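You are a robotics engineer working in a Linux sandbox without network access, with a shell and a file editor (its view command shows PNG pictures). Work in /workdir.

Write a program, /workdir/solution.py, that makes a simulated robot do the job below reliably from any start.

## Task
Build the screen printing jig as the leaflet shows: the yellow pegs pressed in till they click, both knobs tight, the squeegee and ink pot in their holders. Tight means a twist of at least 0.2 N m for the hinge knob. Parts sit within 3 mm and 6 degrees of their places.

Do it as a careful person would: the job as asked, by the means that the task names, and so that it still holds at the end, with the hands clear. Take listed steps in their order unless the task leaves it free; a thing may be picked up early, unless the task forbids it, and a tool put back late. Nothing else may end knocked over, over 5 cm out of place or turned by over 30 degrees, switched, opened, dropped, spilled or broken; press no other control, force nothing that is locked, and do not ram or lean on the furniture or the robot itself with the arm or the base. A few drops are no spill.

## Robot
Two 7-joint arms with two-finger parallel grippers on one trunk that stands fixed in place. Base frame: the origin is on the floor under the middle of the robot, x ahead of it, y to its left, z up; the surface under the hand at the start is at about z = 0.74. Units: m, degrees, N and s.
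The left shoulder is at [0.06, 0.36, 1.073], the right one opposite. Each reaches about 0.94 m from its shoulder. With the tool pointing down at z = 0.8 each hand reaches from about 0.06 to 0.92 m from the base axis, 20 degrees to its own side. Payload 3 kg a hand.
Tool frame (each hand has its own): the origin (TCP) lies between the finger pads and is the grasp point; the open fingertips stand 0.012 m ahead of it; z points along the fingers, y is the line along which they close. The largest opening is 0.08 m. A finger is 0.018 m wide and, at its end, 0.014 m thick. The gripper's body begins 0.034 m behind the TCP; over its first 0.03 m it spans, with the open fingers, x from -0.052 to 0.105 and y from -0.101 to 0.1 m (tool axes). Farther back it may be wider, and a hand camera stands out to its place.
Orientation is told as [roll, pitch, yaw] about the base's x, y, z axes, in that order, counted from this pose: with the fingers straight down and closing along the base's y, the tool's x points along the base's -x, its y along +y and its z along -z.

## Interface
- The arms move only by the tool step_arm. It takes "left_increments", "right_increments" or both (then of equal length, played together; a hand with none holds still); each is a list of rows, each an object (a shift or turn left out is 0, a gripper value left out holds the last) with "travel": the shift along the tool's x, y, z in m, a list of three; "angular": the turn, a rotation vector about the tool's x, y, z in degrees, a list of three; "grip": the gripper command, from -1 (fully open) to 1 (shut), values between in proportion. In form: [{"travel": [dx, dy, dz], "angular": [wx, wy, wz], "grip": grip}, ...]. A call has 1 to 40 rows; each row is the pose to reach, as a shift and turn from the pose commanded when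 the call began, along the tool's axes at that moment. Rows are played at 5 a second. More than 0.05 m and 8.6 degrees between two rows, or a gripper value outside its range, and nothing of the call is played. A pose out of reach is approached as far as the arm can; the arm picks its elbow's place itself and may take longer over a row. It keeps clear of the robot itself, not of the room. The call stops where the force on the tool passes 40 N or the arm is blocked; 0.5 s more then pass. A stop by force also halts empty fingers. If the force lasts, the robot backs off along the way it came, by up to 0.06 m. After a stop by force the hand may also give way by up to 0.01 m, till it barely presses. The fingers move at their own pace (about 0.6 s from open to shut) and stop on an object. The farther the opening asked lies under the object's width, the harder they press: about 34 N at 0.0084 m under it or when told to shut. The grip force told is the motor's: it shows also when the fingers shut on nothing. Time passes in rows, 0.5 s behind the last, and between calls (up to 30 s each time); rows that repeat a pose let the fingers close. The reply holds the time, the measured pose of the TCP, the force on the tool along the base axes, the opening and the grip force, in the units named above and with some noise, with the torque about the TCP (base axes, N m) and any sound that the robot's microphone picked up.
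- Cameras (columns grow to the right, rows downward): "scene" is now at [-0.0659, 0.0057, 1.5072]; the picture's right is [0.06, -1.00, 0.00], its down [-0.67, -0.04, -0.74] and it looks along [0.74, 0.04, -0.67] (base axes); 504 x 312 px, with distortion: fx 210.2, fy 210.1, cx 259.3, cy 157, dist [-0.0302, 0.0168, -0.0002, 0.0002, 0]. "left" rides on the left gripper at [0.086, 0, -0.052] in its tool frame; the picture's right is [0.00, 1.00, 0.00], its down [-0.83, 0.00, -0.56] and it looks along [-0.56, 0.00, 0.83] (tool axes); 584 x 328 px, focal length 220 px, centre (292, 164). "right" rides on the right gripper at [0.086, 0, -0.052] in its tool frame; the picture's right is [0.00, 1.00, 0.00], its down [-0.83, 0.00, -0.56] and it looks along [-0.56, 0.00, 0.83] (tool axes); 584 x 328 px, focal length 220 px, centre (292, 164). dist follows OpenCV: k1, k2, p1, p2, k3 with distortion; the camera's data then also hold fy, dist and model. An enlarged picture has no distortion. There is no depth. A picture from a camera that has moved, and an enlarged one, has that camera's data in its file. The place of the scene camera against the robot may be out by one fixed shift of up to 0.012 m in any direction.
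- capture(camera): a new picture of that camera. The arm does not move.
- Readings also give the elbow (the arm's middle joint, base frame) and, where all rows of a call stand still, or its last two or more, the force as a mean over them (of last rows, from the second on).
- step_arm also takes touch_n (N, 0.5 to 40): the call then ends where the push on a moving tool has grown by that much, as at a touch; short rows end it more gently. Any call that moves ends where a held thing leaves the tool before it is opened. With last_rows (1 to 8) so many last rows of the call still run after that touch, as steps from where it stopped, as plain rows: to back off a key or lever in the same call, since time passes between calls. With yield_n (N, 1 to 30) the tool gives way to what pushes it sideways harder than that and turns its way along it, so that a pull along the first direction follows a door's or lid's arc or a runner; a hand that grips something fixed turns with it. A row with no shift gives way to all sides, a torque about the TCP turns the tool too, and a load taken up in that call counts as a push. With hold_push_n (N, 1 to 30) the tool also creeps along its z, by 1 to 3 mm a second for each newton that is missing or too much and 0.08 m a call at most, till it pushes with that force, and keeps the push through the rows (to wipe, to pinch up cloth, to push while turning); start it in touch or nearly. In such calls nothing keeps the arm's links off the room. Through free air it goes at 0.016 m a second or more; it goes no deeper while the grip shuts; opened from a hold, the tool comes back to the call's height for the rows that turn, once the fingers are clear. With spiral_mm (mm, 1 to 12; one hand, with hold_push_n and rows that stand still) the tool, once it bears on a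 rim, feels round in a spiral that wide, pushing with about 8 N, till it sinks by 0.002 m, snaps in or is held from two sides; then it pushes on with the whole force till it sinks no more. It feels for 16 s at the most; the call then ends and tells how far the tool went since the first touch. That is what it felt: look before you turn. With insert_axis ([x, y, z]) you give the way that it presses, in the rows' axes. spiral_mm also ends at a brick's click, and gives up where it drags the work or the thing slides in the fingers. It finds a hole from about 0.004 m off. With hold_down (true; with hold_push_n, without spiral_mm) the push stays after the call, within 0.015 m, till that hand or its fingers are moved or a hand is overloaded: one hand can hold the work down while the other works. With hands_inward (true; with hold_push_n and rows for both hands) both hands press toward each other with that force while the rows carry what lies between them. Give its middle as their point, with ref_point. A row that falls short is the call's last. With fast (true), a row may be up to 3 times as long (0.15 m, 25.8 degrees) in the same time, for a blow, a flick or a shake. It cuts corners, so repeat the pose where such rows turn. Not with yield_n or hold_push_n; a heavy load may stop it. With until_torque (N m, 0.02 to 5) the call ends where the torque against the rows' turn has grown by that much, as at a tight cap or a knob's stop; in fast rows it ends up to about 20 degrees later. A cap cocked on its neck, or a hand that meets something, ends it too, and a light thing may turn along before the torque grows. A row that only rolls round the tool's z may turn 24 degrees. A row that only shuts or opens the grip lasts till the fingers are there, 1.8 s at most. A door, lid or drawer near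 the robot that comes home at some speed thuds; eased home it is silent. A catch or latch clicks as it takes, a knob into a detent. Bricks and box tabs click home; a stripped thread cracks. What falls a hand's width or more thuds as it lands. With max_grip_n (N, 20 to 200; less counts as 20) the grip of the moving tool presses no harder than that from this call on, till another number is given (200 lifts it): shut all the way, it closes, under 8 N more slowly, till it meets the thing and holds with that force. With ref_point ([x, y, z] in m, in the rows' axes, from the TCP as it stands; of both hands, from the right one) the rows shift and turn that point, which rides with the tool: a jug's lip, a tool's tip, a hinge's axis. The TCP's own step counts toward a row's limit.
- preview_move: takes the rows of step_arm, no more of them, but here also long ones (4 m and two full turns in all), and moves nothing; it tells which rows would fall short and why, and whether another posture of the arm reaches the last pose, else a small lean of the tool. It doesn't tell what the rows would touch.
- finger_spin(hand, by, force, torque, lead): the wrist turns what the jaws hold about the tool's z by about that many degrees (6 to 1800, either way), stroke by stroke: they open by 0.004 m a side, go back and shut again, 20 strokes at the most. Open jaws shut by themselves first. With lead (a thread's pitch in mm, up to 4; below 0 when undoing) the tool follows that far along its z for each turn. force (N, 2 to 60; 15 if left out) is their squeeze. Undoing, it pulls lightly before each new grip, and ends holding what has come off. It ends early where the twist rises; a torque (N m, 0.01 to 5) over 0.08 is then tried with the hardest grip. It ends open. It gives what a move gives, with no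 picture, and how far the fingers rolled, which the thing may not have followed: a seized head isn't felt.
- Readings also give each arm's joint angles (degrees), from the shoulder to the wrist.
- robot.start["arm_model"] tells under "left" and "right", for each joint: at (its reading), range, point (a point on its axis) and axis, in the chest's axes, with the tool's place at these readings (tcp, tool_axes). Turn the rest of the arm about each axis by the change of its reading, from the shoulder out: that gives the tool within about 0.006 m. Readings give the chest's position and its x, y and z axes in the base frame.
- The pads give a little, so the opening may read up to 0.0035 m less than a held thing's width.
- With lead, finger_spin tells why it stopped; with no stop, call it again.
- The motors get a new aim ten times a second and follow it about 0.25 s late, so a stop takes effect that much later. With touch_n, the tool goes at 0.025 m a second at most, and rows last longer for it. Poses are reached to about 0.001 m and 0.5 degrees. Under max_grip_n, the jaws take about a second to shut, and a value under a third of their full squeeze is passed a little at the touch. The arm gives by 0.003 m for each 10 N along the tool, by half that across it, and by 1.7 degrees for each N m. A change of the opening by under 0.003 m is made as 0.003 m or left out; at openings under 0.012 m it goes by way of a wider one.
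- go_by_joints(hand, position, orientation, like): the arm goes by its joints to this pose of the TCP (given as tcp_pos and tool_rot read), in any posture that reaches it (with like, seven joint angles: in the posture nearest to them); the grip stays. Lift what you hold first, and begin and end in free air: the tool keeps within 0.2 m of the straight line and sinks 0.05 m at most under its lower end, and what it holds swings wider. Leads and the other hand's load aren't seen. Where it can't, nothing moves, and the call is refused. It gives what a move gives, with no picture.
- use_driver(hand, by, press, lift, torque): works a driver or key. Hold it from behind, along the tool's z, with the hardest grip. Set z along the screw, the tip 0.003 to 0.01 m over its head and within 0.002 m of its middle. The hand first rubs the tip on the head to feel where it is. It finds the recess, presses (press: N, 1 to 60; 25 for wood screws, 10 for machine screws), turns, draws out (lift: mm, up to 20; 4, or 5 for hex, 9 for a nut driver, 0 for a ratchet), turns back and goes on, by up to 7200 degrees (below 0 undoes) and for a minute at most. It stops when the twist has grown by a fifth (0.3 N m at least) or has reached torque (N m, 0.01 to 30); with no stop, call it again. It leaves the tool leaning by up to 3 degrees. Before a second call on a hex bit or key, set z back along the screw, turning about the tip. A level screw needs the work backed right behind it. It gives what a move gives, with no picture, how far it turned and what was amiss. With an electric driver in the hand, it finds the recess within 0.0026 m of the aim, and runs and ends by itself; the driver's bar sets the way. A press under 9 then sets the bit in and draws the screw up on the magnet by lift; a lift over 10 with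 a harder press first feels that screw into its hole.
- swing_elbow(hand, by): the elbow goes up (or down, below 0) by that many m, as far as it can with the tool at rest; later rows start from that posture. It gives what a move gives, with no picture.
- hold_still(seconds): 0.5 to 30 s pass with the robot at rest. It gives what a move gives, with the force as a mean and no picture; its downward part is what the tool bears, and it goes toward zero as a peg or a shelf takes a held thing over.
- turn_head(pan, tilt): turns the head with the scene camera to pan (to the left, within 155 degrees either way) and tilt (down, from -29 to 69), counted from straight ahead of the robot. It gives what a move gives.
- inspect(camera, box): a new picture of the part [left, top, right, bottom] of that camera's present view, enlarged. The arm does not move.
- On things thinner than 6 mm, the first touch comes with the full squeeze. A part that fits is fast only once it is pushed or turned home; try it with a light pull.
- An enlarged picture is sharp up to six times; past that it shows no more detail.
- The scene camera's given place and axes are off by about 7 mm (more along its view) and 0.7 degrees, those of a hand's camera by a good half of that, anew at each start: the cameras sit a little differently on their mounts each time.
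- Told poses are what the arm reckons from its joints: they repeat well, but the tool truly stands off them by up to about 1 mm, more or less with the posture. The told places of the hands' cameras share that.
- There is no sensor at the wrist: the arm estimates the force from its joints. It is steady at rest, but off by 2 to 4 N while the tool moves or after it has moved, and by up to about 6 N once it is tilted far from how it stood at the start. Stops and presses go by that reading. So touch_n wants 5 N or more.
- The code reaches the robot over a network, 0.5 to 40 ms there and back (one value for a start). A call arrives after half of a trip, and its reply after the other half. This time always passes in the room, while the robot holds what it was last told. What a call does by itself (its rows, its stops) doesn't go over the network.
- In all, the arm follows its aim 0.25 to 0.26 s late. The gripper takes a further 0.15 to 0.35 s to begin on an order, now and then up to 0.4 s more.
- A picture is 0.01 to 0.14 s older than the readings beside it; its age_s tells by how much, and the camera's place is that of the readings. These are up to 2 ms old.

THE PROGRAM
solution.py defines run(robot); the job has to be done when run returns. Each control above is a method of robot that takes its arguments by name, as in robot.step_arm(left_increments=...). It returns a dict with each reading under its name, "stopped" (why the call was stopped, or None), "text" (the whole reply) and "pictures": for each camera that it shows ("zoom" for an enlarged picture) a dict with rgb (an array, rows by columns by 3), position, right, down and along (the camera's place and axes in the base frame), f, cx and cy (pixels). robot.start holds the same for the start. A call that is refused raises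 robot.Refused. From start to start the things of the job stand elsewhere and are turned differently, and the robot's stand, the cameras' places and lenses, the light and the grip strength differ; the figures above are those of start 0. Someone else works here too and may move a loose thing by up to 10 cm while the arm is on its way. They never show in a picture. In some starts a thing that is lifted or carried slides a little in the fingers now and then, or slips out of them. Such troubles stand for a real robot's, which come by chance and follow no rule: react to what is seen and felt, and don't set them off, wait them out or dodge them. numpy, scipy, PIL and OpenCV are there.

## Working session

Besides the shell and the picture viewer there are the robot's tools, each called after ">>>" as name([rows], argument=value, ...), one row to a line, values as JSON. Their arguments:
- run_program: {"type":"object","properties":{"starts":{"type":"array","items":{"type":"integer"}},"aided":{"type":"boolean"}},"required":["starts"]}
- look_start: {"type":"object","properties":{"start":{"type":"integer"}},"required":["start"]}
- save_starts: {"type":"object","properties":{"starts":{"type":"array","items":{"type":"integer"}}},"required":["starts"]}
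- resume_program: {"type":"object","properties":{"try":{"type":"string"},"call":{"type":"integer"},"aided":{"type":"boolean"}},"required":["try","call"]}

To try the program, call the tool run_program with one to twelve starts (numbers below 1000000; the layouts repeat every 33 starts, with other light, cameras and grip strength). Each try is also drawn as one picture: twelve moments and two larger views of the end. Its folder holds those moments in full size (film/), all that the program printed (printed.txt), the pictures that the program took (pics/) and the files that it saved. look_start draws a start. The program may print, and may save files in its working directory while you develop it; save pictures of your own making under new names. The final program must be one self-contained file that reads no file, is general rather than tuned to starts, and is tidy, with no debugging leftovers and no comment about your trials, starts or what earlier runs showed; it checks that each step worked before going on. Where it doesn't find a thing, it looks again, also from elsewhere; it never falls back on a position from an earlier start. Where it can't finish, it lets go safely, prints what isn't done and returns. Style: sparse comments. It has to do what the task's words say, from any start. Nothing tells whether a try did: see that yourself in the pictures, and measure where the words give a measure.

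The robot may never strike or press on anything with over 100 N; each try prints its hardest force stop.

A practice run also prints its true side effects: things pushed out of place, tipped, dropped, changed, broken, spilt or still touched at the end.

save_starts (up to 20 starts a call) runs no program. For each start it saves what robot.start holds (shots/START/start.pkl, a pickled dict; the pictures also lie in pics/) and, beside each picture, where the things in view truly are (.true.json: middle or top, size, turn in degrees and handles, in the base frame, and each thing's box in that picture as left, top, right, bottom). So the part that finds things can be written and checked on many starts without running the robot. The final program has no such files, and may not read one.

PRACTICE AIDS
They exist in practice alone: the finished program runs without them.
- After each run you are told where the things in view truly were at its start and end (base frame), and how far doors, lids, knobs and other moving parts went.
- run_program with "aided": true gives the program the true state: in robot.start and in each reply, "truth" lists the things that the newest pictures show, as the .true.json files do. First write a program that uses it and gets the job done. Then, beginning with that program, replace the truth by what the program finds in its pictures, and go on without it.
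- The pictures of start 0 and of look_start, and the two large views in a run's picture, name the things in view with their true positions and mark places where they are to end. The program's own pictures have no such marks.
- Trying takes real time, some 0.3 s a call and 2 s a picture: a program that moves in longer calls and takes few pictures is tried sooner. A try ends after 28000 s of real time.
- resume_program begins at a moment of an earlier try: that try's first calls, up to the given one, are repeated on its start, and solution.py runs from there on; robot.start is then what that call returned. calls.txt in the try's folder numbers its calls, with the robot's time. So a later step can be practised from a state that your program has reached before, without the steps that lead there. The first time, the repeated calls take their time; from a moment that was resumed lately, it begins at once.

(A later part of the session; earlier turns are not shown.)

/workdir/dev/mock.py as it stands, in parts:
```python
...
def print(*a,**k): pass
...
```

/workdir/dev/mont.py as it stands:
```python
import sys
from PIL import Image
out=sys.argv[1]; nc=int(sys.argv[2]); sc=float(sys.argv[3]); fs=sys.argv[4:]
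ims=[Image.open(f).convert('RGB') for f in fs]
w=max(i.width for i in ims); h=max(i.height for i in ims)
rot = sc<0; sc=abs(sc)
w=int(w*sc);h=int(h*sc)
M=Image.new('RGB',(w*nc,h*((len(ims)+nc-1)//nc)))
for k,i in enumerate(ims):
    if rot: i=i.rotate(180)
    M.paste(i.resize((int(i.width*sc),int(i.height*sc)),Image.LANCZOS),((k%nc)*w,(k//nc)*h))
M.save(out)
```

>>> run_program(starts=[27,28,29,30,31,32])

```text
start 27: the program ran to its end; ended at 1360 s after 619 calls; force stops 0; side effects: none; picture: runs/030_start27/film.png
truly, at the start (base frame, m): printing jig base middle [0.782, -0.05, 0.771], turned -90.0 degrees; screen bumper middle [0.742, -0.299, 0.761], turned -11.0 degrees; tag platen middle [0.864, -0.497, 0.754], turned -68.0 degrees; hinge shim middle [0.781, 0.343, 0.752], turned -121.0 degrees; hinge block middle [0.75, 0.204, 0.759], turned 104.0 degrees; keeper plate middle [0.677, 0.254, 0.759], turned -90.0 degrees; hinge shim middle [0.681, -0.459, 0.752], turned 47.0 degrees; hinge block middle [0.739, -0.475, 0.759], turned -180.0 degrees; keeper plate middle [0.677, -0.295, 0.759], turned -90.0 degrees; tag screen middle [0.924, 0.281, 0.756], turned 1.0 degrees; tag squeegee middle [0.851, -0.34, 0.775], turned -37.0 degrees; sealed ink pot middle [0.705, 0.141, 0.77], turned 165.0 degrees; register peg middle [0.808, -0.245, 0.755], turned -3.0 degrees; register peg middle [0.772, -0.285, 0.763], turned -90.0 degrees; register peg middle [0.794, -0.315, 0.755], turned 93.0 degrees; hinge knob middle [0.682, 0.212, 0.757], turned 31.0 degrees
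truly, at the end (base frame, m): printing jig base middle [0.777, -0.045, 0.771], turned -87.0 degrees; screen bumper middle [0.669, -0.05, 0.759], turned -6.0 degrees; tag platen middle [0.754, -0.046, 0.762], turned -87.0 degrees; hinge shim middle [0.848, 0.044, 0.759], turned 93.0 degrees; hinge block middle [0.847, 0.044, 0.774], turned 93.0 degrees; keeper plate middle [0.848, 0.044, 0.788], turned -87.0 degrees; hinge shim middle [0.856, -0.126, 0.759], turned 92.0 degrees; hinge block middle [0.856, -0.126, 0.774], turned 92.0 degrees; keeper plate middle [0.856, -0.126, 0.788], turned -87.0 degrees; tag screen middle [0.761, -0.047, 0.78], turned -87.0 degrees; tag squeegee middle [0.881, -0.041, 0.784], turned 93.0 degrees; sealed ink pot middle [0.701, -0.139, 0.777], turned 143.0 degrees; register peg middle [0.688, -0.05, 0.758], turned -20.0 degrees; register peg middle [0.792, -0.008, 0.759], turned -92.0 degrees; hinge knob middle [0.869, 0.045, 0.8], turned 31.0 degrees; hinge knob middle [0.878, -0.125, 0.8], turned 114.0 degrees
Setback: the block is not where it was.
The jig is built.

start 28: the program ran to its end; ended at 1252 s after 565 calls; force stops 0; side effects: none; picture: runs/030_start28/film.png
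truly, at the start (base frame, m): printing jig base middle [0.732, -0.1, 0.771], turned -90.0 degrees; screen bumper middle [0.696, -0.48, 0.761], turned -94.0 degrees; tag platen middle [0.814, -0.515, 0.755], turned -157.0 degrees; hinge shim middle [0.627, 0.31, 0.76], turned -90.0 degrees; hinge block middle [0.627, 0.257, 0.759], turned -90.0 degrees; keeper plate middle [0.627, 0.204, 0.759], turned -90.0 degrees; hinge shim middle [0.635, -0.479, 0.752], turned 177.0 degrees; hinge block middle [0.627, -0.408, 0.759], turned -88.0 degrees; keeper plate middle [0.626, -0.355, 0.759], turned -88.0 degrees; tag screen middle [0.806, 0.245, 0.756], turned -8.0 degrees; tag squeegee middle [0.868, -0.263, 0.775], turned 49.0 degrees; sealed ink pot middle [0.637, 0.069, 0.77], turned -143.0 degrees; register peg middle [0.719, -0.292, 0.763], turned -88.0 degrees; register peg middle [0.766, -0.329, 0.755], turned 176.0 degrees; register peg middle [0.693, -0.368, 0.755], turned -8.0 degrees; hinge knob middle [0.623, 0.131, 0.757], turned 160.0 degrees
truly, at the end (base frame, m): printing jig base middle [0.726, -0.098, 0.771], turned -89.0 degrees; screen bumper middle [0.618, -0.101, 0.759], turned -117.0 degrees; tag platen middle [0.704, -0.099, 0.762], turned -89.0 degrees; hinge shim middle [0.799, -0.012, 0.759], turned -89.0 degrees; hinge block middle [0.799, -0.012, 0.774], turned -89.0 degrees; keeper plate middle [0.799, -0.011, 0.788], turned -89.0 degrees; hinge shim middle [0.803, -0.182, 0.759], turned 91.0 degrees; hinge block middle [0.803, -0.182, 0.774], turned -89.0 degrees; keeper plate middle [0.803, -0.181, 0.788], turned -89.0 degrees; tag screen middle [0.71, -0.099, 0.78], turned -89.0 degrees; tag squeegee middle [0.83, -0.096, 0.784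], turned 91.0 degrees; sealed ink pot middle [0.648, -0.19, 0.777], turned -157.0 degrees; register peg middle [0.742, -0.061, 0.759], turned -88.0 degrees; register peg middle [0.638, -0.1, 0.758], turned -54.0 degrees; register peg middle [0.662, -0.063, 0.759], turned -146.0 degrees; hinge knob middle [0.821, -0.011, 0.8], turned 138.0 degrees
The jig is built.

start 29: the program ran to its end; ended at 1271 s after 581 calls; force stops 0; side effects: none; picture: runs/030_start29/film.png
truly, at the start (base frame, m): printing jig base middle [0.768, 0.008, 0.771], turned -177.0 degrees; screen bumper middle [0.817, -0.294, 0.761], turned 175.0 degrees; tag platen middle [0.865, -0.422, 0.755], turned -152.0 degrees; hinge shim middle [0.682, 0.415, 0.76], turned -89.0 degrees; hinge block middle [0.683, 0.362, 0.759], turned -89.0 degrees; keeper plate middle [0.685, 0.309, 0.759], turned -89.0 degrees; hinge shim middle [0.695, -0.395, 0.752], turned 63.0 degrees; hinge block middle [0.695, -0.291, 0.759], turned 57.0 degrees; keeper plate middle [0.68, -0.238, 0.759], turned -90.0 degrees; tag screen middle [0.858, 0.304, 0.756], turned -89.0 degrees; tag squeegee middle [0.907, -0.178, 0.775], turned 76.0 degrees; sealed ink pot middle [0.688, 0.19, 0.77], turned -89.0 degrees; register peg middle [0.749, -0.173, 0.755], turned 93.0 degrees; register peg middle [0.775, -0.229, 0.763], turned -90.0 degrees; register peg middle [0.775, -0.279, 0.763], turned -90.0 degrees; hinge knob middle [0.802, 0.173, 0.757], turned 171.0 degrees
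truly, at the end (base frame, m): printing jig base middle [0.762, 0.007, 0.771], turned 177.0 degrees; screen bumper middle [0.767, 0.115, 0.759], turned -167.0 degrees; tag platen middle [0.763, 0.03, 0.762], turned -3.0 degrees; hinge shim middle [0.673, -0.064, 0.759], turned 177.0 degrees; hinge block middle [0.674, -0.064, 0.774], turned 177.0 degrees; keeper plate middle [0.674, -0.064, 0.788], turned 177.0 degrees; hinge shim middle [0.844, -0.071, 0.759], turned 177.0 degrees; hinge block middle [0.843, -0.072, 0.774], turned -3.0 degrees; keeper plate middle [0.844, -0.072, 0.788], turned -2.0 degrees; tag screen middle [0.763, 0.023, 0.78], turned 177.0 degrees; tag squeegee middle [0.756, -0.097, 0.784], turned 177.0 degrees; sealed ink pot middle [0.674, 0.091, 0.777], turned -38.0 degrees; register peg middle [0.766, 0.096, 0.758], turned -117.0 degrees; register peg middle [0.802, 0.069, 0.759], turned -95.0 degrees; register peg middle [0.798, -0.011, 0.758], turned -77.0 degrees; hinge knob middle [0.673, -0.085, 0.8], turned 156.0 degrees
Setback: the block slipped out.
The jig is built.

start 30: the program ran to its end; ended at 568 s after 322 calls; force stops 0; side effects: none; picture: runs/030_start30/film.png
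truly, at the start (base frame, m): printing jig base middle [0.782, -0.05, 0.771], turned -90.0 degrees; screen bumper middle [0.821, -0.338, 0.761], turned 63.0 degrees; tag platen middle [0.877, -0.44, 0.755], turned -90.0 degrees; hinge shim middle [0.791, 0.36, 0.752], turned 155.0 degrees; hinge block middle [0.677, 0.307, 0.759], turned -90.0 degrees; keeper plate middle [0.698, 0.375, 0.758], turned 42.0 degrees; hinge shim middle [0.7, -0.373, 0.752], turned -55.0 degrees; hinge block middle [0.789, -0.472, 0.759], turned -3.0 degrees; keeper plate middle [0.677, -0.295, 0.759], turned -90.0 degrees; tag screen middle [0.828, 0.177, 0.756], turned -88.0 degrees; tag squeegee middle [0.905, -0.347, 0.775], turned 37.0 degrees; sealed ink pot middle [0.677, 0.135, 0.77], turned -90.0 degrees; register peg middle [0.715, -0.211, 0.755], turned 67.0 degrees; register peg middle [0.823, -0.266, 0.755], turned -82.0 degrees; register peg middle [0.772, -0.335, 0.763], turned -90.0 degrees; hinge knob middle [0.672, 0.207, 0.757], turned 61.0 degrees
truly, at the end (base frame, m): printing jig base middle [0.7, -0.052, 0.771], turned -90.0 degrees; screen bumper middle [0.839, -0.269, 0.756], turned -19.0 degrees; tag platen middle [0.877, -0.44, 0.755], turned -90.0 degrees; hinge shim middle [0.791, 0.36, 0.752], turned 155.0 degrees; hinge block middle [0.677, 0.307, 0.759], turned -90.0 degrees; keeper plate middle [0.698, 0.375, 0.758], turned 42.0 degrees; hinge shim middle [0.7, -0.373, 0.752], turned -55.0 degrees; hinge block middle [0.789, -0.472, 0.759], turned -3.0 degrees; keeper plate middle [0.677, -0.295, 0.759], turned -90.0 degrees; tag screen middle [0.828, 0.177, 0.756], turned -88.0 degrees; tag squeegee middle [0.714, -0.445, 0.775], turned 36.0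 degrees; sealed ink pot middle [0.677, 0.135, 0.77], turned -90.0 degrees; register peg middle [0.611, -0.052, 0.759], turned -48.0 degrees; register peg middle [0.637, -0.016, 0.758], turned -57.0 degrees; register peg middle [0.717, -0.015, 0.758], turned -93.0 degrees; hinge knob middle [0.672, 0.207, 0.757], turned 61.0 degrees
Setback: the bumper is not where it was.
Setback: the bumper has gone from its place.
Setback: the bumper can't be grasped.
Setback: the bumper can't be grasped.
Setback: the bumper can't be grasped.
Setback: the bumper can't be grasped.
Setback: the bumper can't be grasped.
Setback: the bumper can't be grasped.
Setback: the bumper can't be grasped.
Setback: the bumper can't be grasped.
Stopped: the bumper can't be grasped.
Not done: 1 bumper, 1 platen, 2 shim, 2 block, 1 screen, 2 keeper, 2 knob, 1 ink pot, 1 squeegee.

start 31: the program ran to its end; ended at 1413 s after 659 calls; force stops 0; side effects: none; picture: runs/030_start31/film.png
truly, at the start (base frame, m): printing jig base middle [0.782, -0.15, 0.771], turned -90.0 degrees; screen bumper middle [0.767, -0.484, 0.764], turned -93.0 degrees; tag platen middle [0.854, -0.507, 0.755], turned 82.0 degrees; hinge shim middle [0.803, 0.288, 0.752], turned 100.0 degrees; hinge block middle [0.721, 0.218, 0.759], turned 176.0 degrees; keeper plate middle [0.695, 0.122, 0.751], turned 82.0 degrees; hinge shim middle [0.789, -0.577, 0.752], turned -94.0 degrees; hinge block middle [0.709, -0.576, 0.759], turned 24.0 degrees; keeper plate middle [0.677, -0.388, 0.759], turned -93.0 degrees; tag screen middle [0.851, 0.145, 0.756], turned -90.0 degrees; tag squeegee middle [0.917, -0.405, 0.775], turned 52.0 degrees; sealed ink pot middle [0.712, 0.04, 0.77], turned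 -133.0 degrees; register peg middle [0.775, -0.334, 0.763], turned -93.0 degrees; register peg middle [0.815, -0.374, 0.755], turned 117.0 degrees; register peg middle [0.799, -0.446, 0.755], turned -127.0 degrees; hinge knob middle [0.766, 0.01, 0.757], turned -91.0 degrees
truly, at the end (base frame, m): printing jig base middle [0.778, -0.149, 0.771], turned -89.0 degrees; screen bumper middle [0.67, -0.15, 0.759], turned -135.0 degrees; tag platen middle [0.755, -0.149, 0.762], turned 91.0 degrees; hinge shim middle [0.851, -0.062, 0.759], turned -89.0 degrees; hinge block middle [0.851, -0.062, 0.774], turned -89.0 degrees; keeper plate middle [0.851, -0.062, 0.788], turned 91.0 degrees; hinge shim middle [0.855, -0.232, 0.759], turned -89.0 degrees; hinge block middle [0.854, -0.232, 0.774], turned -89.0 degrees; keeper plate middle [0.854, -0.232, 0.788], turned -89.0 degrees; tag screen middle [0.762, -0.15, 0.78], turned -89.0 degrees; tag squeegee middle [0.882, -0.146, 0.784], turned 91.0 degrees; sealed ink pot middle [0.699, -0.241, 0.777], turned -129.0 degrees; register peg middle [0.794, -0.112, 0.758], turned -91.0 degrees; register peg middle [0.714, -0.113, 0.759], turned -139.0 degrees; register peg middle [0.689, -0.15, 0.758], turned -88.0 degrees; hinge knob middle [0.873, -0.062, 0.8], turned -111.0 degrees
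Setback: the peg slipped out.
Setback: the peg has gone from its place.
Setback: the platen slipped out.
The jig is built.

start 32: the program ran to its end; ended at 1624 s after 756 calls; force stops 0; side effects: none; picture: runs/030_start32/film.png
truly, at the start (base frame, m): printing jig base middle [0.732, 0.05, 0.771], turned -90.0 degrees; screen bumper middle [0.755, -0.283, 0.756], turned -91.0 degrees; tag platen middle [0.833, -0.321, 0.755], turned 103.0 degrees; hinge shim middle [0.65, 0.464, 0.76], turned -94.0 degrees; hinge block middle [0.647, 0.411, 0.759], turned -94.0 degrees; keeper plate middle [0.687, 0.329, 0.751], turned -178.0 degrees; hinge shim middle [0.625, -0.357, 0.752], turned 123.0 degrees; hinge block middle [0.627, -0.248, 0.759], turned -90.0 degrees; keeper plate middle [0.627, -0.195, 0.759], turned -90.0 degrees; tag screen middle [0.823, 0.376, 0.756], turned -1.0 degrees; tag squeegee middle [0.78, -0.115, 0.775], turned -128.0 degrees; sealed ink pot middle [0.659, 0.248, 0.77], turned 132.0 degrees; register peg middle [0.722, -0.135, 0.763], turned -90.0 degrees; register peg middle [0.689, -0.287, 0.755], turned 111.0 degrees; register peg middle [0.766, -0.216, 0.755], turned -22.0 degrees; hinge knob middle [0.639, 0.3, 0.757], turned -94.0 degrees
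truly, at the end (base frame, m): printing jig base middle [0.726, 0.043, 0.771], turned -93.0 degrees; screen bumper middle [0.618, 0.049, 0.759], turned -96.0 degrees; tag platen middle [0.703, 0.044, 0.762], turned 87.0 degrees; hinge shim middle [0.806, 0.125, 0.759], turned -93.0 degrees; hinge block middle [0.806, 0.125, 0.774], turned -93.0 degrees; keeper plate middle [0.806, 0.124, 0.788], turned -93.0 degrees; hinge shim middle [0.797, -0.045, 0.759], turned 87.0 degrees; hinge block middle [0.797, -0.045, 0.774], turned -93.0 degrees; keeper plate middle [0.797, -0.045, 0.788], turned 87.0 degrees; tag screen middle [0.71, 0.045, 0.78], turned -93.0 degrees; tag squeegee middle [0.83, 0.039, 0.784], turned -93.0 degrees; sealed ink pot middle [0.642, -0.043, 0.777], turned 105.0 degrees; register peg middle [0.745, 0.079, 0.758], turned -95.0 degrees; register peg middle [0.638, 0.048, 0.758], turned 71.0 degrees; register peg middle [0.665, 0.083, 0.759], turned -99.0 degrees; hinge knob middle [0.827, 0.124, 0.8], turned -137.0 degrees
Setback: the peg slipped out.
Setback: the keeper slipped out.
Setback: the keeper slipped out.
The jig is built.
```

```bash
cd /workdir; cat runs/030_start30/printed.txt | head -20; ls runs/030_start30/pics | tail -40 | tr '\n' ' '; echo; sed -n 205,330p runs/030_start30/calls.txt | cut -c1-110 | awk '{printf "%s | ", $0} END {print ""}' | cut -c1-5000
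```

```text
Setback: the bumper is not where it was.
Setback: the bumper has gone from its place.
Setback: the bumper can't be grasped.
Setback: the bumper can't be grasped.
Setback: the bumper can't be grasped.
Setback: the bumper can't be grasped.
Setback: the bumper can't be grasped.
Setback: the bumper can't be grasped.
Setback: the bumper can't be grasped.
Setback: the bumper can't be grasped.
Stopped: the bumper can't be grasped.
Not done: 1 bumper, 1 platen, 2 shim, 2 block, 1 screen, 2 keeper, 2 knob, 1 ink pot, 1 squeegee.
319_zoom.json 319_zoom.png 321_zoom.json 321_zoom.png 323_zoom.json 323_zoom.png 326_zoom.json 326_zoom.png 328_zoom.json 328_zoom.png 330_zoom.json 330_zoom.png 332_zoom.json 332_zoom.png 334_zoom.json 334_zoom.png 336_zoom.json 336_zoom.png 338_zoom.json 338_zoom.png 340_zoom.json 340_zoom.png 343_zoom.json 343_zoom.png 345_zoom.json 345_zoom.png 347_zoom.json 347_zoom.png 349_zoom.json 349_zoom.png 351_zoom.json 351_zoom.png 353_zoom.json 353_zoom.png 355_zoom.json 355_zoom.png 357_zoom.json 357_zoom.png 360_zoom.json 360_zoom.png 
205 364.0 s step_arm | 206 366.3 s step_arm | 207 383.4 s step_arm | 208 384.1 s step_arm | 209 384.9 s step_arm | 210 385.6 s step_arm | 211 386.3 s step_arm | 212 387.0 s step_arm | 213 387.7 s step_arm | 214 389.2 s step_arm | 215 391.1 s step_arm | 216 391.1 s inspect | 217 391.2 s inspect | 218 395.7 s step_arm | 219 397.9 s go_by_joints | 220 401.4 s step_arm | 221 401.5 s inspect | 222 405.0 s step_arm | 223 405.0 s inspect | 224 408.2 s step_arm | 225 408.2 s inspect | 226 409.4 s step_arm | 227 411.5 s step_arm | 228 414.2 s step_arm | 229 414.2 s inspect | 230 418.1 s step_arm | 231 418.8 s go_by_joints | 232 422.2 s step_arm | 233 422.2 s inspect | 234 425.7 s step_arm | 235 425.7 s inspect | 236 427.9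 s step_arm | 237 428.0 s inspect | 238 431.7 s step_arm | 239 431.7 s inspect | 240 434.6 s step_arm | 241 434.6 s inspect | 242 437.1 s step_arm | 243 437.2 s inspect | 244 437.2 s inspect | 245 437.2 s inspect | 246 437.2 s inspect | 247 441.0 s step_arm | 248 441.0 s inspect | 249 441.0 s inspect | 250 441.0 s inspect | 251 441.1 s inspect | 252 443.6 s step_arm | 253 443.6 s inspect | 254 447.2 s step_arm | 255 447.2 s inspect | 256 450.4 s step_arm | 257 450.4 s inspect | 258 453.9 s step_arm | 259 453.9 s inspect | 260 456.2 s step_arm | 261 456.2 s inspect | 262 458.0 s step_arm | 263 461.7 s step_arm | 264 462.8 s step_arm | 265 464.1 s step_arm | 266 465.2 s step_arm | 267 468.5 s step_arm | 268 468.5 s inspect | 269 471.1 s step_arm | 270 473.9 s step_arm | 271 475.1 s step_arm | 272 477.0 s step_arm | 273 479.2 s step_arm | 274 479.2 s inspect | 275 482.7 s step_arm | 276 482.8 s inspect | 277 487.5 s step_arm | 278 487.5 s inspect | 279 490.1 s step_arm | 280 490.1 s inspect | 281 493.6 s step_arm | 282 493.6 s inspect | 283 498.4 s step_arm | 284 498.4 s inspect | 285 500.9 s step_arm | 286 501.0 s inspect | 287 504.5 s step_arm | 288 504.5 s inspect | 289 509.3 s step_arm | 290 509.3 s inspect | 291 511.7 s step_arm | 292 511.7 s inspect | 293 515.2 s step_arm | 294 515.3 s inspect | 295 520.0 s step_arm | 296 520.0 s inspect | 297 522.6 s step_arm | 298 522.6 s inspect | 299 526.1 s step_arm | 300 526.1 s inspect | 301 530.9 s step_arm | 302 530.9 s inspect | 303 533.3 s step_arm | 304 533.3 s inspect | 305 536.9 s step_arm | 306 536.9 s inspect | 307 541.6 s step_arm | 308 541.6 s inspect | 309 544.0 s step_arm | 310 544.1 s inspect | 311 547.6 s step_arm | 312 547.6 s inspect | 313 552.4 s step_arm | 314 552.4 s inspect | 315 555.0 s step_arm | 316 555.0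 s inspect | 317 558.6 s step_arm | 318 558.6 s inspect | 319 563.3 s step_arm | 320 563.3 s inspect | 321 567.3 s step_arm | 322 568.3 s go_by_joints | 
```

View /workdir/runs/030_start30/film.png

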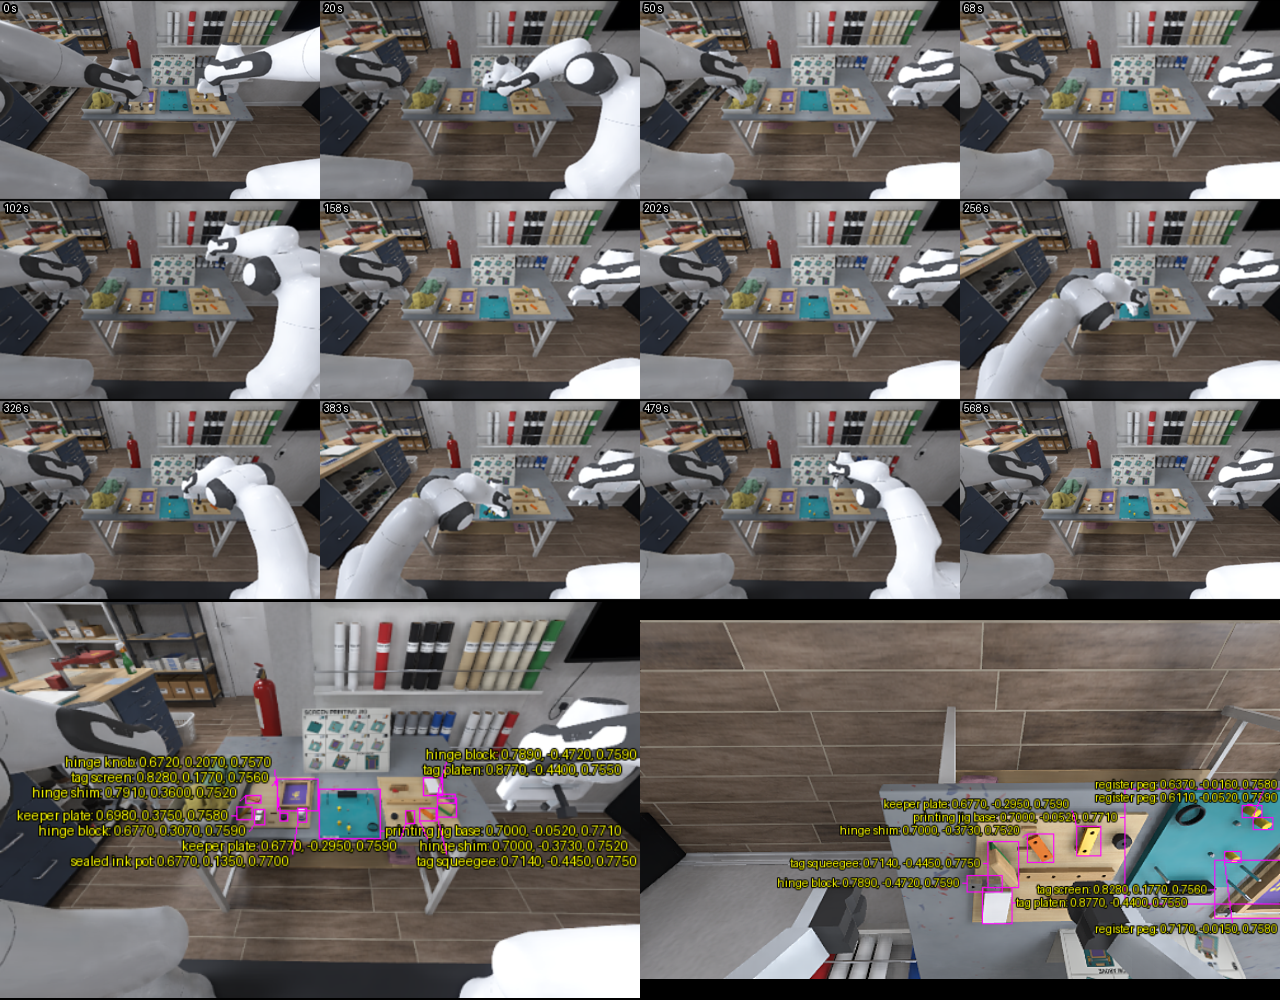

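```bash
cd /workdir && ls runs/030_start30/pics/*.png | tail -32 | tr '\n' ' ' | sed 's#runs/030_start30/pics/##g'; python3 dev/mont.py /tmp/m.png 3 0.4 runs/030_start30/pics/{353,355}_zoom.png runs/030_start30/pics/{357,360}_zoom.png $(ls runs/030_start30/pics/*.png | tail -40 | head -2); python3 -c "
from PIL import Image; print(Image.open('/tmp/m.png').size)"
```

```text
285_zoom.png 286_zoom.png 288_zoom.png 290_zoom.png 292_zoom.png 295_zoom.png 297_zoom.png 304_zoom.png 311_zoom.png 313_zoom.png 315_zoom.png 317_zoom.png 319_zoom.png 321_zoom.png 323_zoom.png 326_zoom.png 328_zoom.png 330_zoom.png 332_zoom.png 334_zoom.png 336_zoom.png 338_zoom.png 340_zoom.png 343_zoom.png 345_zoom.png 347_zoom.png 349_zoom.png 351_zoom.png 353_zoom.png 355_zoom.png 357_zoom.png 360_zoom.png (699, 262)
```

View /tmp/m.png

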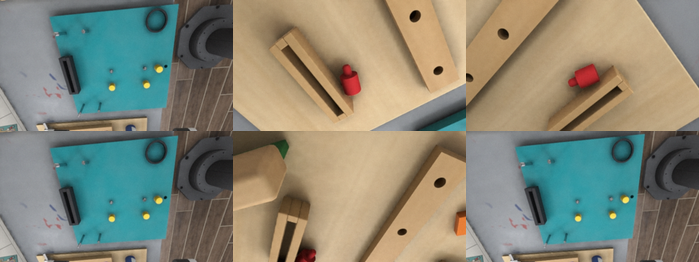

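```bash
cd /workdir && cat dev/mc.py; cat dev/mcs.sh; cat dev/ed.py
```

```text
"""Planner Monte Carlo on random layouts. usage: mc.py FIRST LAST [-v]"""
import sys
_n=__name__; __name__='m'; exec(open('dev/mock.py').read()); __name__=_n
def layout(seed):
    g=np.random.default_rng(seed); x0=g.choice([0.732,0.782],p=[.25,.75]); y0=g.choice([-0.15,-0.1,-0.05,0,0.05])
    T={'left':flat(x0+0.01+g.uniform(0,0.02),y0+0.295-g.uniform(0,0.01),0.7483,g.normal()*2),'right':flat(x0+0.01,y0-0.295,0.7483,g.normal()*1.5)}
    b=flat(x0,y0,0.755)
    if g.random()<0.07: b=flat(x0+g.uniform(-.02,.02),y0,0.755,g.choice([-90,90])+g.normal()*4)
    c={'base':(b.p,b.R),'bin':((T['left'].p[0],y0+0.47,0.8),np.eye(3)),**{k+'t':(T[k].p,T[k].R) for k in T}}
    fixed=[Thing(TRAYS[k],T[k]) for k in T]+[Thing(BASE,b),Thing(BIN,Pose(*c['bin']))]; out=[]
    def hit(t,others,grow):
        pts=t.pose@t.kind.skin; pts=pts[pts[:,2]>0.7483+grow+2e-4]; h=np.zeros(len(pts),bool); rev=False
        for o in others:
            if norm(o.middle-t.middle)<o.kind.radius+t.kind.radius:
                h|=o.kind.shape.holds(o.pose.inv()@pts,grow)
                if o.kind in PARTS: rev|=t.kind.shape.holds(t.pose.inv()@(o.pose@o.kind.skin),grow).any()
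        return pts[h],rev
    for side in T:
        for kind in sorted(STOCK[side],key=lambda k:-k.radius):
            far=kind in (PLATEN,SCREEN,SQUEEGEE); moved=g.random()<0.3
            for _ in range(3000):
                dx=g.uniform(0.055,0.135) if far else g.uniform(-0.12,0.035); dy=g.uniform(-0.14,0.14) if kind is not SCREEN else g.uniform(-.045,.045)
                if kind is PLATEN: dy=g.uniform(-0.14,-0.02)
                if moved: a=g.uniform(0,6.283); r=g.uniform(0.04,0.1); dx+=r*np.cos(a); dy+=r*np.sin(a)
                if abs(dx)>0.15 or abs(dy)>0.14: continue
                lie={PEG:[UPRIGHT,OVERTURNED]+[ON_SIDE]*8,BUMPER:[OVERTURNED]*8+[ON_SIDE],SQUEEGEE:[OVERTURNED,OVERTURNED,ON_SIDE]}.get(kind,[UPRIGHT])
                R=turn(Z,g.uniform(0,360))@lie[g.integers(len(lie))]; spot=T[side]@np.array([dx,dy,0])
                if np.hypot(spot[0]-0.06,spot[1]-(0.36 if side=='left' else -0.36))>0.868: continue
                t=Thing(kind,Pose(spot-R@kind.middle-((kind.corners-kind.middle)@R[2]).min()*Z,R))
                if kind is SCREEN and t.corners[:,0].max()>T[side].p[0]+0.21: continue
                h,rev=hit(t,out,0.001)
                if len(h) or rev: continue
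                h,_=hit(t,fixed,0.0005)
                if len(h):
                    if kind not in (SHIM,KEEPER,BLOCK,PLATEN) or g.random()<0.5: continue
                    k=np.argmax([np.abs(((h-t.middle)@R[:,i]).mean())/np.ptp(kind.corners[:,i]) for i in (0,1)]); d=(h-t.middle)@R[:,k]; w=R[:,k]*np.sign(d.mean())
                    if ((h-t.middle)@w).min()<0.006: continue
                    piv=np.r_[(t.middle-w*np.ptp(kind.corners[:,k])/2)[:2],0.7483]; P0=t.pose
                    for a in range(3,22):
                        t.pose=P0.turned(turn(np.cross(w,Z),a),piv)
                        if not len(hit(t,fixed,0.0002)[0]): break
                    else: continue
                out.append(t); break
            else: raise RuntimeError(kind.name)
    return c,[(t.kind.name,t.pose.p,t.pose.R,1) for t in out]
def picture(j,path):
    r=j.relief(); im=cv2.applyColorMap(np.uint8(np.clip((r.maps[0]-0.735)*3500,0,255)),cv2.COLORMAP_TURBO); y=int((j.base.pose.p[1]+0.85)*1000)
    cv2.imwrite(path,im[250:720,max(y-520,0):y+520][::-1,::-1])
class MM_(M):
    def persist(s,a,*b,tries=8): return super().persist(a,*b,tries=min(tries,3))
    def put_aside(s,t,o): s.line+=f'(aside {t.kind.name[:4]})'; super().put_aside(t,o)
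    def make_room(s,t,seat): s.roomed=t; super().make_room(t,seat)
if __name__=='__main__':
    a=[x for x in sys.argv[1:] if x!='-v']
    for seed in (range(int(a[0]),int(a[1])+1) if ',' not in a[0] else map(int,filter(None,a[0].split(',')))):
        r=Mock(); j=MM_(r); r.job=j; j.c,j.found=layout(seed); t0=time.time(); j.roomed=None
        try: j.build()
        except Exception as e:
            t=j.roomed; j.line+=' FAILED '+(str(e) if isinstance(e,Setback) and not VERB else traceback.format_exc()[-900:])
            if t: j.line+=f' {t.middle*1000} d{norm((t.middle-j.nearer(t.middle).shoulder)[:2]):.3f} up{t.pose.R[2]}'
            picture(j,f'/tmp/mc_{seed}.png')
        print_(seed,f'cpu{time.time()-t0:.0f}',j.line,[n for n in r.notes if 'load hits' not in n] or '',flush=True)
#!/bin/bash
# condensed mc output
cat "$@" | sed -E 's/ [a-z ]{3,4}:[LR][HD]?([0-9]+w[0-9]+)?\b//g; s/ pull[0-9]+//g' | cut -c1-300
def sub(path, old, new):
    s=open(path).read()
    assert s.count(old)==1, (path, old, s.count(old))
    open(path,'w').write(s.replace(old,new))
def between(path, start, end, new):
    s=open(path).read()
    assert s.count(start)==1, (path, start, s.count(start))
    i=s.index(start); j=s.index(end,i+len(start)) if end else len(s)
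    open(path,'w').write(s[:i]+new+s[j:])
G,P,H,V,A,L,B,J=['src/'+f+'.py' for f in '10_geometry 15_parts 17_hand 20_vision 30_arm 40_plan 50_bench 60_job'.split()]
```

```bash
cd /workdir && cat dev/mock.py; cat dev/rp.py; cat dev/t_drag.py; cat dev/harness.py
```

```text
"""Offline logic test: perfect vision, kinematic robot. usage: mock.py [-v] starts"""
import sys,time,pickle,glob,traceback,resource
for f in sorted(glob.glob('src/*.py')): exec(compile(open(f).read(),f,'exec'))
np.set_printoptions(precision=3,suppress=True,linewidth=200); cv2.setNumThreads(1)
cals=pickle.load(open('dev/cals.pkl','rb')); KINDS={k.name:k for k in PARTS}
VERB='-v' in sys.argv
class Mock:
    class Refused(Exception): pass
    def __init__(s):
        s.start=pickle.load(open('shots/0/start.pkl','rb')); s.t=0; s.obj={'left':0,'right':0}; s.job=None; s.notes=[]; s.n=0; s.skip=None; s.pressing=0
        s.P={k:Pose(s.start[k+'_tcp_pos'],Rotation.from_euler('xyz',s.start[k+'_tool_rot'],degrees=True).as_matrix()@DOWN) for k in s.obj}; s.w={k:0.08 for k in s.obj}
    def reply(s,text=''):
        r={'stopped':None,'text':text,'time_s':s.t}; s.n+=1
        for k in s.obj:
            r[k+'_tcp_pos']=s.P[k].p; r[k+'_tool_rot']=Rotation.from_matrix(s.P[k].R@DOWN).as_euler('xyz',degrees=True); r[k+'_grip_width']=s.w[k]
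            r[k+'_joint angles']=[-heading(s.P[k].p-(0.06,0.36 if k=='left' else -0.36,0)),0,0,0,0,0,0]; r[k+'_ft_force']=[0,0,0]; r[k+'_finger_force']=34
        return r
    def note(s,x):
        x=f'{x}@'+'<'.join(f.name for f in traceback.extract_stack()[::-1] if 'src/[56]'[:4] in f.filename and f.filename[4] in '56' and f.name not in('persist','step','build','mount_one','<lambda>'))[:40]
        if x not in s.notes: s.notes.append(x)
    def step_arm(s,**a):
        for k in s.obj:
            rows=a.get(k+'_increments')
            if not rows: continue
            assert 1<=len(rows)<=40; P0=last=s.P[k]; arm=s.job.arms[k=='left']
            for row in rows:
                P=P0@Pose(row.get('travel',[0,0,0]),from_rotvec(row.get('angular',[0,0,0]))); d=last.inv()@P
                if norm(d.p)>0.05 or norm(rotvec(d.R))>8.6: raise s.Refused(f'row too long {norm(d.p)} {norm(rotvec(d.R))}')
                if 'grip' in row:
                    assert -1<=row['grip']<=1,row; o=(1-row['grip'])*0.04
                    if o>s.obj[k]+0.002: s.obj[k]=0
                    s.w[k]=max(o,s.obj[k])
                last=P; s.t+=0.2
                if arm.stretch(P)>0.7135: s.note(f'{k[0]} stretch')
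                if abs(arm.twist(P))>163: s.note(f'{k[0]} twist')
                if not('touch_n' in a) and norm(d.p)>1e-4 and not s.skip and not s.pressing:
                    pts=P@np.vstack([BODY_POINTS[::2],finger_points(round(s.w[k],3),0)[::2]]); own=len(pts)
                    if arm.load: pts=np.vstack([pts,P@arm.load.pose@arm.load.kind.skin])
                    for t in s.job.things()+s.job.furniture:
                        if t.corners[:,2].max()>pts[:,2].min():
                            h=t.kind.shape.holds(t.pose.inv()@pts,-0.0022)
                            if h.any() and not(t.kind is BASE and s.obj[k]==0.0075): s.note(f'{k[0]} {"hand" if h[:own].any() else "load"} hits {t.kind.name}')
                    o='left' if k=='right' else 'right'
                    if BODY.shape.holds(s.P[o].inv()@pts[:own],0.003).any(): s.note('hands touch')
            s.P[k]=last
        s.t+=0.5
        return s.reply('heard: snap' if a.get('hold_push_n',0)>20 else '')
    def go_by_joints(s,hand,position,orientation,like): s.P[hand]=Pose(position,DOWN); return s.reply()
    def preview_move(s,**a): return {'text':''}
    def finger_spin(s,**a): s.t+=150; return s.reply('torque asked')
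def refine(views,kind,pose,*a,**k): return Thing(kind,pose,1.0,10)
Arm.press=lambda s,f,*a:f>20
Arm.look=lambda s,*a,**k:None
_sj=Arm.set_jaws
def _set(s,o):
    if o==0 and sys._getframe(1).f_code.co_name=='draw_base_near': s.link.robot.obj[s.side]=0.0075
    _sj(s,o)
Arm.set_jaws=_set
class M(Job):
    line=''
    def grip(s,arm,kind,pose,grasp,width): s.link.robot.obj[arm.side]=width-0.001; super().grip(arm,kind,pose,grasp,width)
    def look_in_hand(s,*a,**k): pass
    def follow_base(s,*a,**k): pass
    def review(s,*a,**k): pass
    def sits(s,*a,**k): return True
    def at_rest(s,views,t): return t
    def search(s,*a,**k): raise RuntimeError('search')
    def find_base(s,swing):
        s.base=Thing(BASE,Pose(*s.c['base']))
    def stock_up(s,arm,swing):
        c=s.c; s.trays={k:Thing(TRAYS[k],Pose(*c[k+'t'])) for k in TRAYS}
        s.furniture=[Thing(BIN,Pose(*c['bin'])),Thing(BEHIND_TRAYS,flat(s.trays['left'].pose.p[0]+0.16,s.base.pose.p[1],0.74))]
        s.loose=[Thing(KINDS[n],Pose(p,R)) for n,p,R,q in s.found]
    def pick(s,t,p):
        s.line+=f' {t.kind.name[:4]}:{p.arm.side[0].upper()}{ {"seat":"","hand over":"H","set down":"D"}[p.route]}'+f'{p.cost:.0f}'*bool(p.cost>2.5)+f'w{p.width*1000:.0f}'*bool(p.cost>2.5); super().pick(t,p)
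    def make_room(s,t,seat): s.line+=f' {t.kind.name[:4]}:ROOM'; super().make_room(t,seat)
    def push(s,*a): s.line+='(push)'; s.link.robot.skip=1; r=super().push(*a); s.link.robot.skip=0; return r
    def lay(s,arm,tool): arm.feel(tool); s.let_go(arm)
    def check(s): pass
    def drag(s,*a): s.line+='(drag)' if a[-1]>0.002 else '(roll)'; s.link.robot.skip=1; super().drag(*a); s.link.robot.skip=0
    def recover(s): s.line+=' !'+str(sys.exc_info()[1])*(str(sys.exc_info()[1]) not in s.line[-60:]); super().recover()
    def draw_base_near(s,o):
        x=s.base.pose.p[0]; super().draw_base_near(o); s.line+=f' pull{1000*(x-s.base.pose.p[0]):.0f}'
def find(views,kind,count,level,allowed,others,hints=()): return [Thing(kind,hints[0])]
import builtins
print_=print
def print(*a,**k): pass
if __name__=='__main__':
  for st in [int(a) for a in sys.argv[1:] if a!='-v']:
    r=Mock(); j=M(r); r.job=j; j.c=cals[st]; j.found=pickle.load(open(f'dev/found{st}.pkl','rb')); t0=time.time()
    try: j.build()
    except Exception as e: j.line+=' FAILED '+(str(e) if isinstance(e,Setback) and not VERB else traceback.format_exc()[-900:])
    print_(st,f'{r.t:.0f}s/{r.n}/cpu{time.time()-t0:.0f}/{resource.getrusage(0).ru_maxrss//1024}MB',j.line,r.notes or '',flush=True)
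"""Offline access to a finished run: job snapshots and the views it took."""
import sys,time,pickle,glob,json,re,os
from PIL import Image
for f in sorted(glob.glob('src/*.py')): exec(compile(open(f).read(),f,'exec'))
np.set_printoptions(precision=2,suppress=True,linewidth=200); cv2.setNumThreads(1)
_ALL={k:v for k,v in globals().items() if isinstance(v,Kind)}; _ALL.update({'T'+k:v for k,v in TRAYS.items()})
_ALL.update({f'S{k.name}{i}':s for k,ss in STEPS.items() for i,s in enumerate(ss)})
def _rich(o,link):
    if o[0]=='@': return link if o[1]=='LINK' else _ALL[o[1]]
    if o[0]=='#':
        x=object.__new__(globals()[o[1]]); x.__dict__.update({k:_rich(v,link) for k,v in o[2].items()}); x.__dict__.setdefault('tries',0); return x
    if o[0]=='D': return {_rich(k,link):_rich(v,link) for k,v in o[1]}
    if o[0]=='L': return {'list':list,'tuple':tuple,'set':set}[o[1]](_rich(v,link) for v in o[2])
    return o[1]
class R0:
    start={}
def job(run,n):
    ns=sorted(int(x[:-4]) for x in os.listdir(f'runs/{run}/st')); n=max(x for x in ns if x<=n)
    j=object.__new__(Job); link=Link(R0); d,state=pickle.load(open(f'runs/{run}/st/{n}.pkl','rb')); link.state=state
    j.__dict__.update(_rich(d,link)); return j
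def _index(run):
    pics=sorted(glob.glob(f'runs/{run}/pics/*_zoom.json'),key=lambda f:int(os.path.basename(f).split('_')[0])); out={}; st={}; k=0
    for l in open(f'runs/{run}/log.txt'):
        m=re.match(r'  \[(\d+)\] inspect (\w+)',l)
        if m: out[int(m[1])]=(pics[k],m[2],st.get(m[2][0])); k+=1; continue
        m=re.match(r'  \[(\d+)\] t\S+ ([lr]) .*?\[([^\]]*)\] \[([^\]]*)\] F .*? w([\d.]+) g',l)
        if m: st[m[2]]=(np.array(m[3].split(),float)/1000,np.array(m[4].split(),float),float(m[5])/1000)
    return out
def view(run,j,*calls):
    idx=_index(run); tiles=[]
    for c in calls:
        f,side,(p,rot,w)=idx[c]; d=json.load(open(f)); d['rgb']=np.array(Image.open(f[:-4]+'png').convert('RGB')); tiles.append(d)
    j.link.state.update({side+'_tcp_pos':p,side+'_tool_rot':rot,side+'_grip_width':w})
    return View([tiles] if len(tiles)==1 else [tiles[:2],tiles[2:]],j.arms[side=='left'])
def draw(v,things,s=1.0,others=()):
    im=cv2.resize(v.rgb,None,fx=s,fy=s,interpolation=cv2.INTER_CUBIC)
    for t in things:
        S=Sighting(v,t.kind,t.pose,others)
        for q in v.project(t.pose@S.points): cv2.circle(im,(int((q[0]+.5)*s*16-8),int((q[1]+.5)*s*16-8)),14,(255,0,255),-1,cv2.LINE_AA,4)
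        for q in v.project(t.pose@S.spots): cv2.circle(im,(int((q[0]+.5)*s*16-8),int((q[1]+.5)*s*16-8)),24,(255,255,0),-1,cv2.LINE_AA,4)
    return im
def sheet(ims,nc,out='/tmp/m.jpg'):
    h=max(i.shape[0] for i in ims); w=max(i.shape[1] for i in ims)
    M=np.zeros((h*-(-len(ims)//nc),w*nc,3),np.uint8)
    for k,i in enumerate(ims): M[k//nc*h:k//nc*h+i.shape[0],k%nc*w:k%nc*w+i.shape[1]]=i
    Image.fromarray(M).save(out)
def D(x): return f'{x.kind.name}{x.middle*1000} y{heading(x.pose.R[:,0]):.1f} t{angle(x.pose.R[:,2],Z):.1f} s{x.score:.2f} ev{x.evidence:.1f}'

def run(robot):
    robot.start={**robot.start,'pictures':{k:robot.capture(camera=k)['pictures'][k] for k in ('left','right')}}
    link=Link(robot); arm=Arm(link,'right')
    def where(name):
        r=link.call('capture',camera='right'); t=[x for x in r.get('truth',[]) if x['name']==name]
        return np.array(t[0]['centre']),t[0]['yaw']
    def drag(name,top,off,lean,stroke,depth,width=0,step=2,roll=0):
        c,y0=where(name); R=tool_axes(0,(roll,-lean))
        pts=finger_points(width,0)@R.T; low=pts[pts[:,2]<pts[:,2].min()+1e-4].mean(0)
        spot=np.r_[c[:2]+off,top]; tool=Pose(spot-low,R)
        arm.move(arm.within_reach(tool.raised(0.05)),opening=width)
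        arm.move(tool.raised(0.01)); arm.feel(tool.raised(-0.004),0.6*MM,5); z=arm.pose.p[2]-tool.p[2]
        a=arm.aim.raised(-depth*MM)
        arm.move(a,a.moved(np.r_[stroke,0]*MM),step=step*MM); F=arm.read('ft_force')
        arm.rise(0.008,MM); arm.rise(0.05); c2,y1=where(name)
        LOG('RES lean',lean,'roll',roll,'stroke',stroke,'depth',depth,'w',width,'step',step,'touch %.1f'%(z*1000),'F',F-arm.read('ft_force'),'moved',(c2-c)[:2]*1000,y1-y0,'st %.3f'%arm.stretch(tool))
    arm.move(Pose((0.7,-0.41,0.95),DOWN))
    P='tag platen',0.7623
    drag(*P,(-0.012,-0.02),20,(-20,0),3.5,roll=8)
    drag(*P,(0,-0.02),30,(-20,0),3.5,roll=8)
    drag(*P,(0,-0.02),30,(0,-20),3.5,roll=-8)
    drag(*P,(0,0),40,(0,20),3.5,roll=8)
    drag(*P,(0,0),30,(20,0),3.5,roll=15)
    drag(*P,(0,-0.01),30,(-20,0),3.5,roll=15)
    drag(*P,(0,0),40,(0,-20),3.5,roll=15)
    drag(*P,(0,0),20,(0,20),3.5,roll=4)
    drag(*P,(0,0),20,(-20,0),2,roll=8)
    drag(*P,(0,0),20,(20,0),6,roll=8)
    drag(*P,(0,0),30,(-20,0),3.5,0.02,roll=8)
    drag(*P,(0,0),0,(0,-20),3.5)
    drag(*P,(0,0),5,(0,20),3.5)
    drag(*P,(0,0),0,(20,0),3.5,roll=15)
    drag(*P,(0,0),20,(-20,0),3.5,0.02)


# ---- dev harness
import time as _time, re as _re, traceback as _tb
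np.set_printoptions(precision=2,suppress=True,linewidth=200)
_log=open('log.txt','w')
def LOG(*x): print(*x,file=_log,flush=True)
def _short(t):
    for a,b in (('the force on the tool changed by as much as was asked','TOUCH'),("; the commanded pose now lies on the row's line, as far along as the tool got",'~line'),('; the commanded pose is now the measured one','~meas'),(' (right hand)',''),(' (left hand)',''),('tool went since the first touch','went'),('it sank and bears again, or is held from two sides','SANK')): t=t.replace(a,b)
    return t
class Spy:
    def __init__(s,robot): s._r=robot; s.start=robot.start; s.Refused=robot.Refused; s.n=0; s.truth=robot.start.get('truth')
    def __getattr__(s,name):
        f=getattr(s._r,name)
        def g(**a):
            t0=_time.time()
            try: r=f(**a)
            except s.Refused as e:
                LOG('  REFUSED',name,e); raise
            s.n+=1; dt=_time.time()-t0
            if r.get('truth'): s.truth=r['truth']
            if name=='preview_move':
                LOG(f'  [{s.n}] preview',r['text'][:150].replace('\n',' ')); return r
            if name in('inspect','capture'):
                LOG(f'  [{s.n}] {name} {a.get("camera")} ({dt:.1f})'); return r
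            sides=[k[:-11] for k in a if k.endswith('_increments')] or [a.get('hand','right')]
            opt={k:v for k,v in a.items() if not k.endswith('_increments') and k not in('insert_axis','like','orientation','position','hand')}
            extra=[l for l in r['text'].split('\n') if not _re.match(r'(time_s|left_|right_|chest|head|left joints|right joints|\w+ joints)',l)]
            for side in sides:
                rows=a.get(side+'_increments',[])
                LOG(f'  [{s.n}] t{r["time_s"]:.0f}({dt:.1f}) {side[0]} {name[:6]}{len(rows)}',opt or '',np.array(r[side+'_tcp_pos'])*1000,np.array(r[side+'_tool_rot']),'F',np.array(r[side+'_ft_force']),'T',np.array(r[side+'_torque']),'w%.1f'%(r[side+'_grip_width']*1000),'g%.0f'%r[side+'_finger_force'],'q'+','.join('%.0f'%q for q in r[side+'_joint angles']),_short(' | '.join(extra)))
            return r
        return g
_run=run
def run(robot):
    t=_time.time()
    try: _run(Spy(robot))
    except Exception:
        LOG(_tb.format_exc()); print(_tb.format_exc().strip().split("\n")[-1][:200])
    LOG('real time',_time.time()-t)
```

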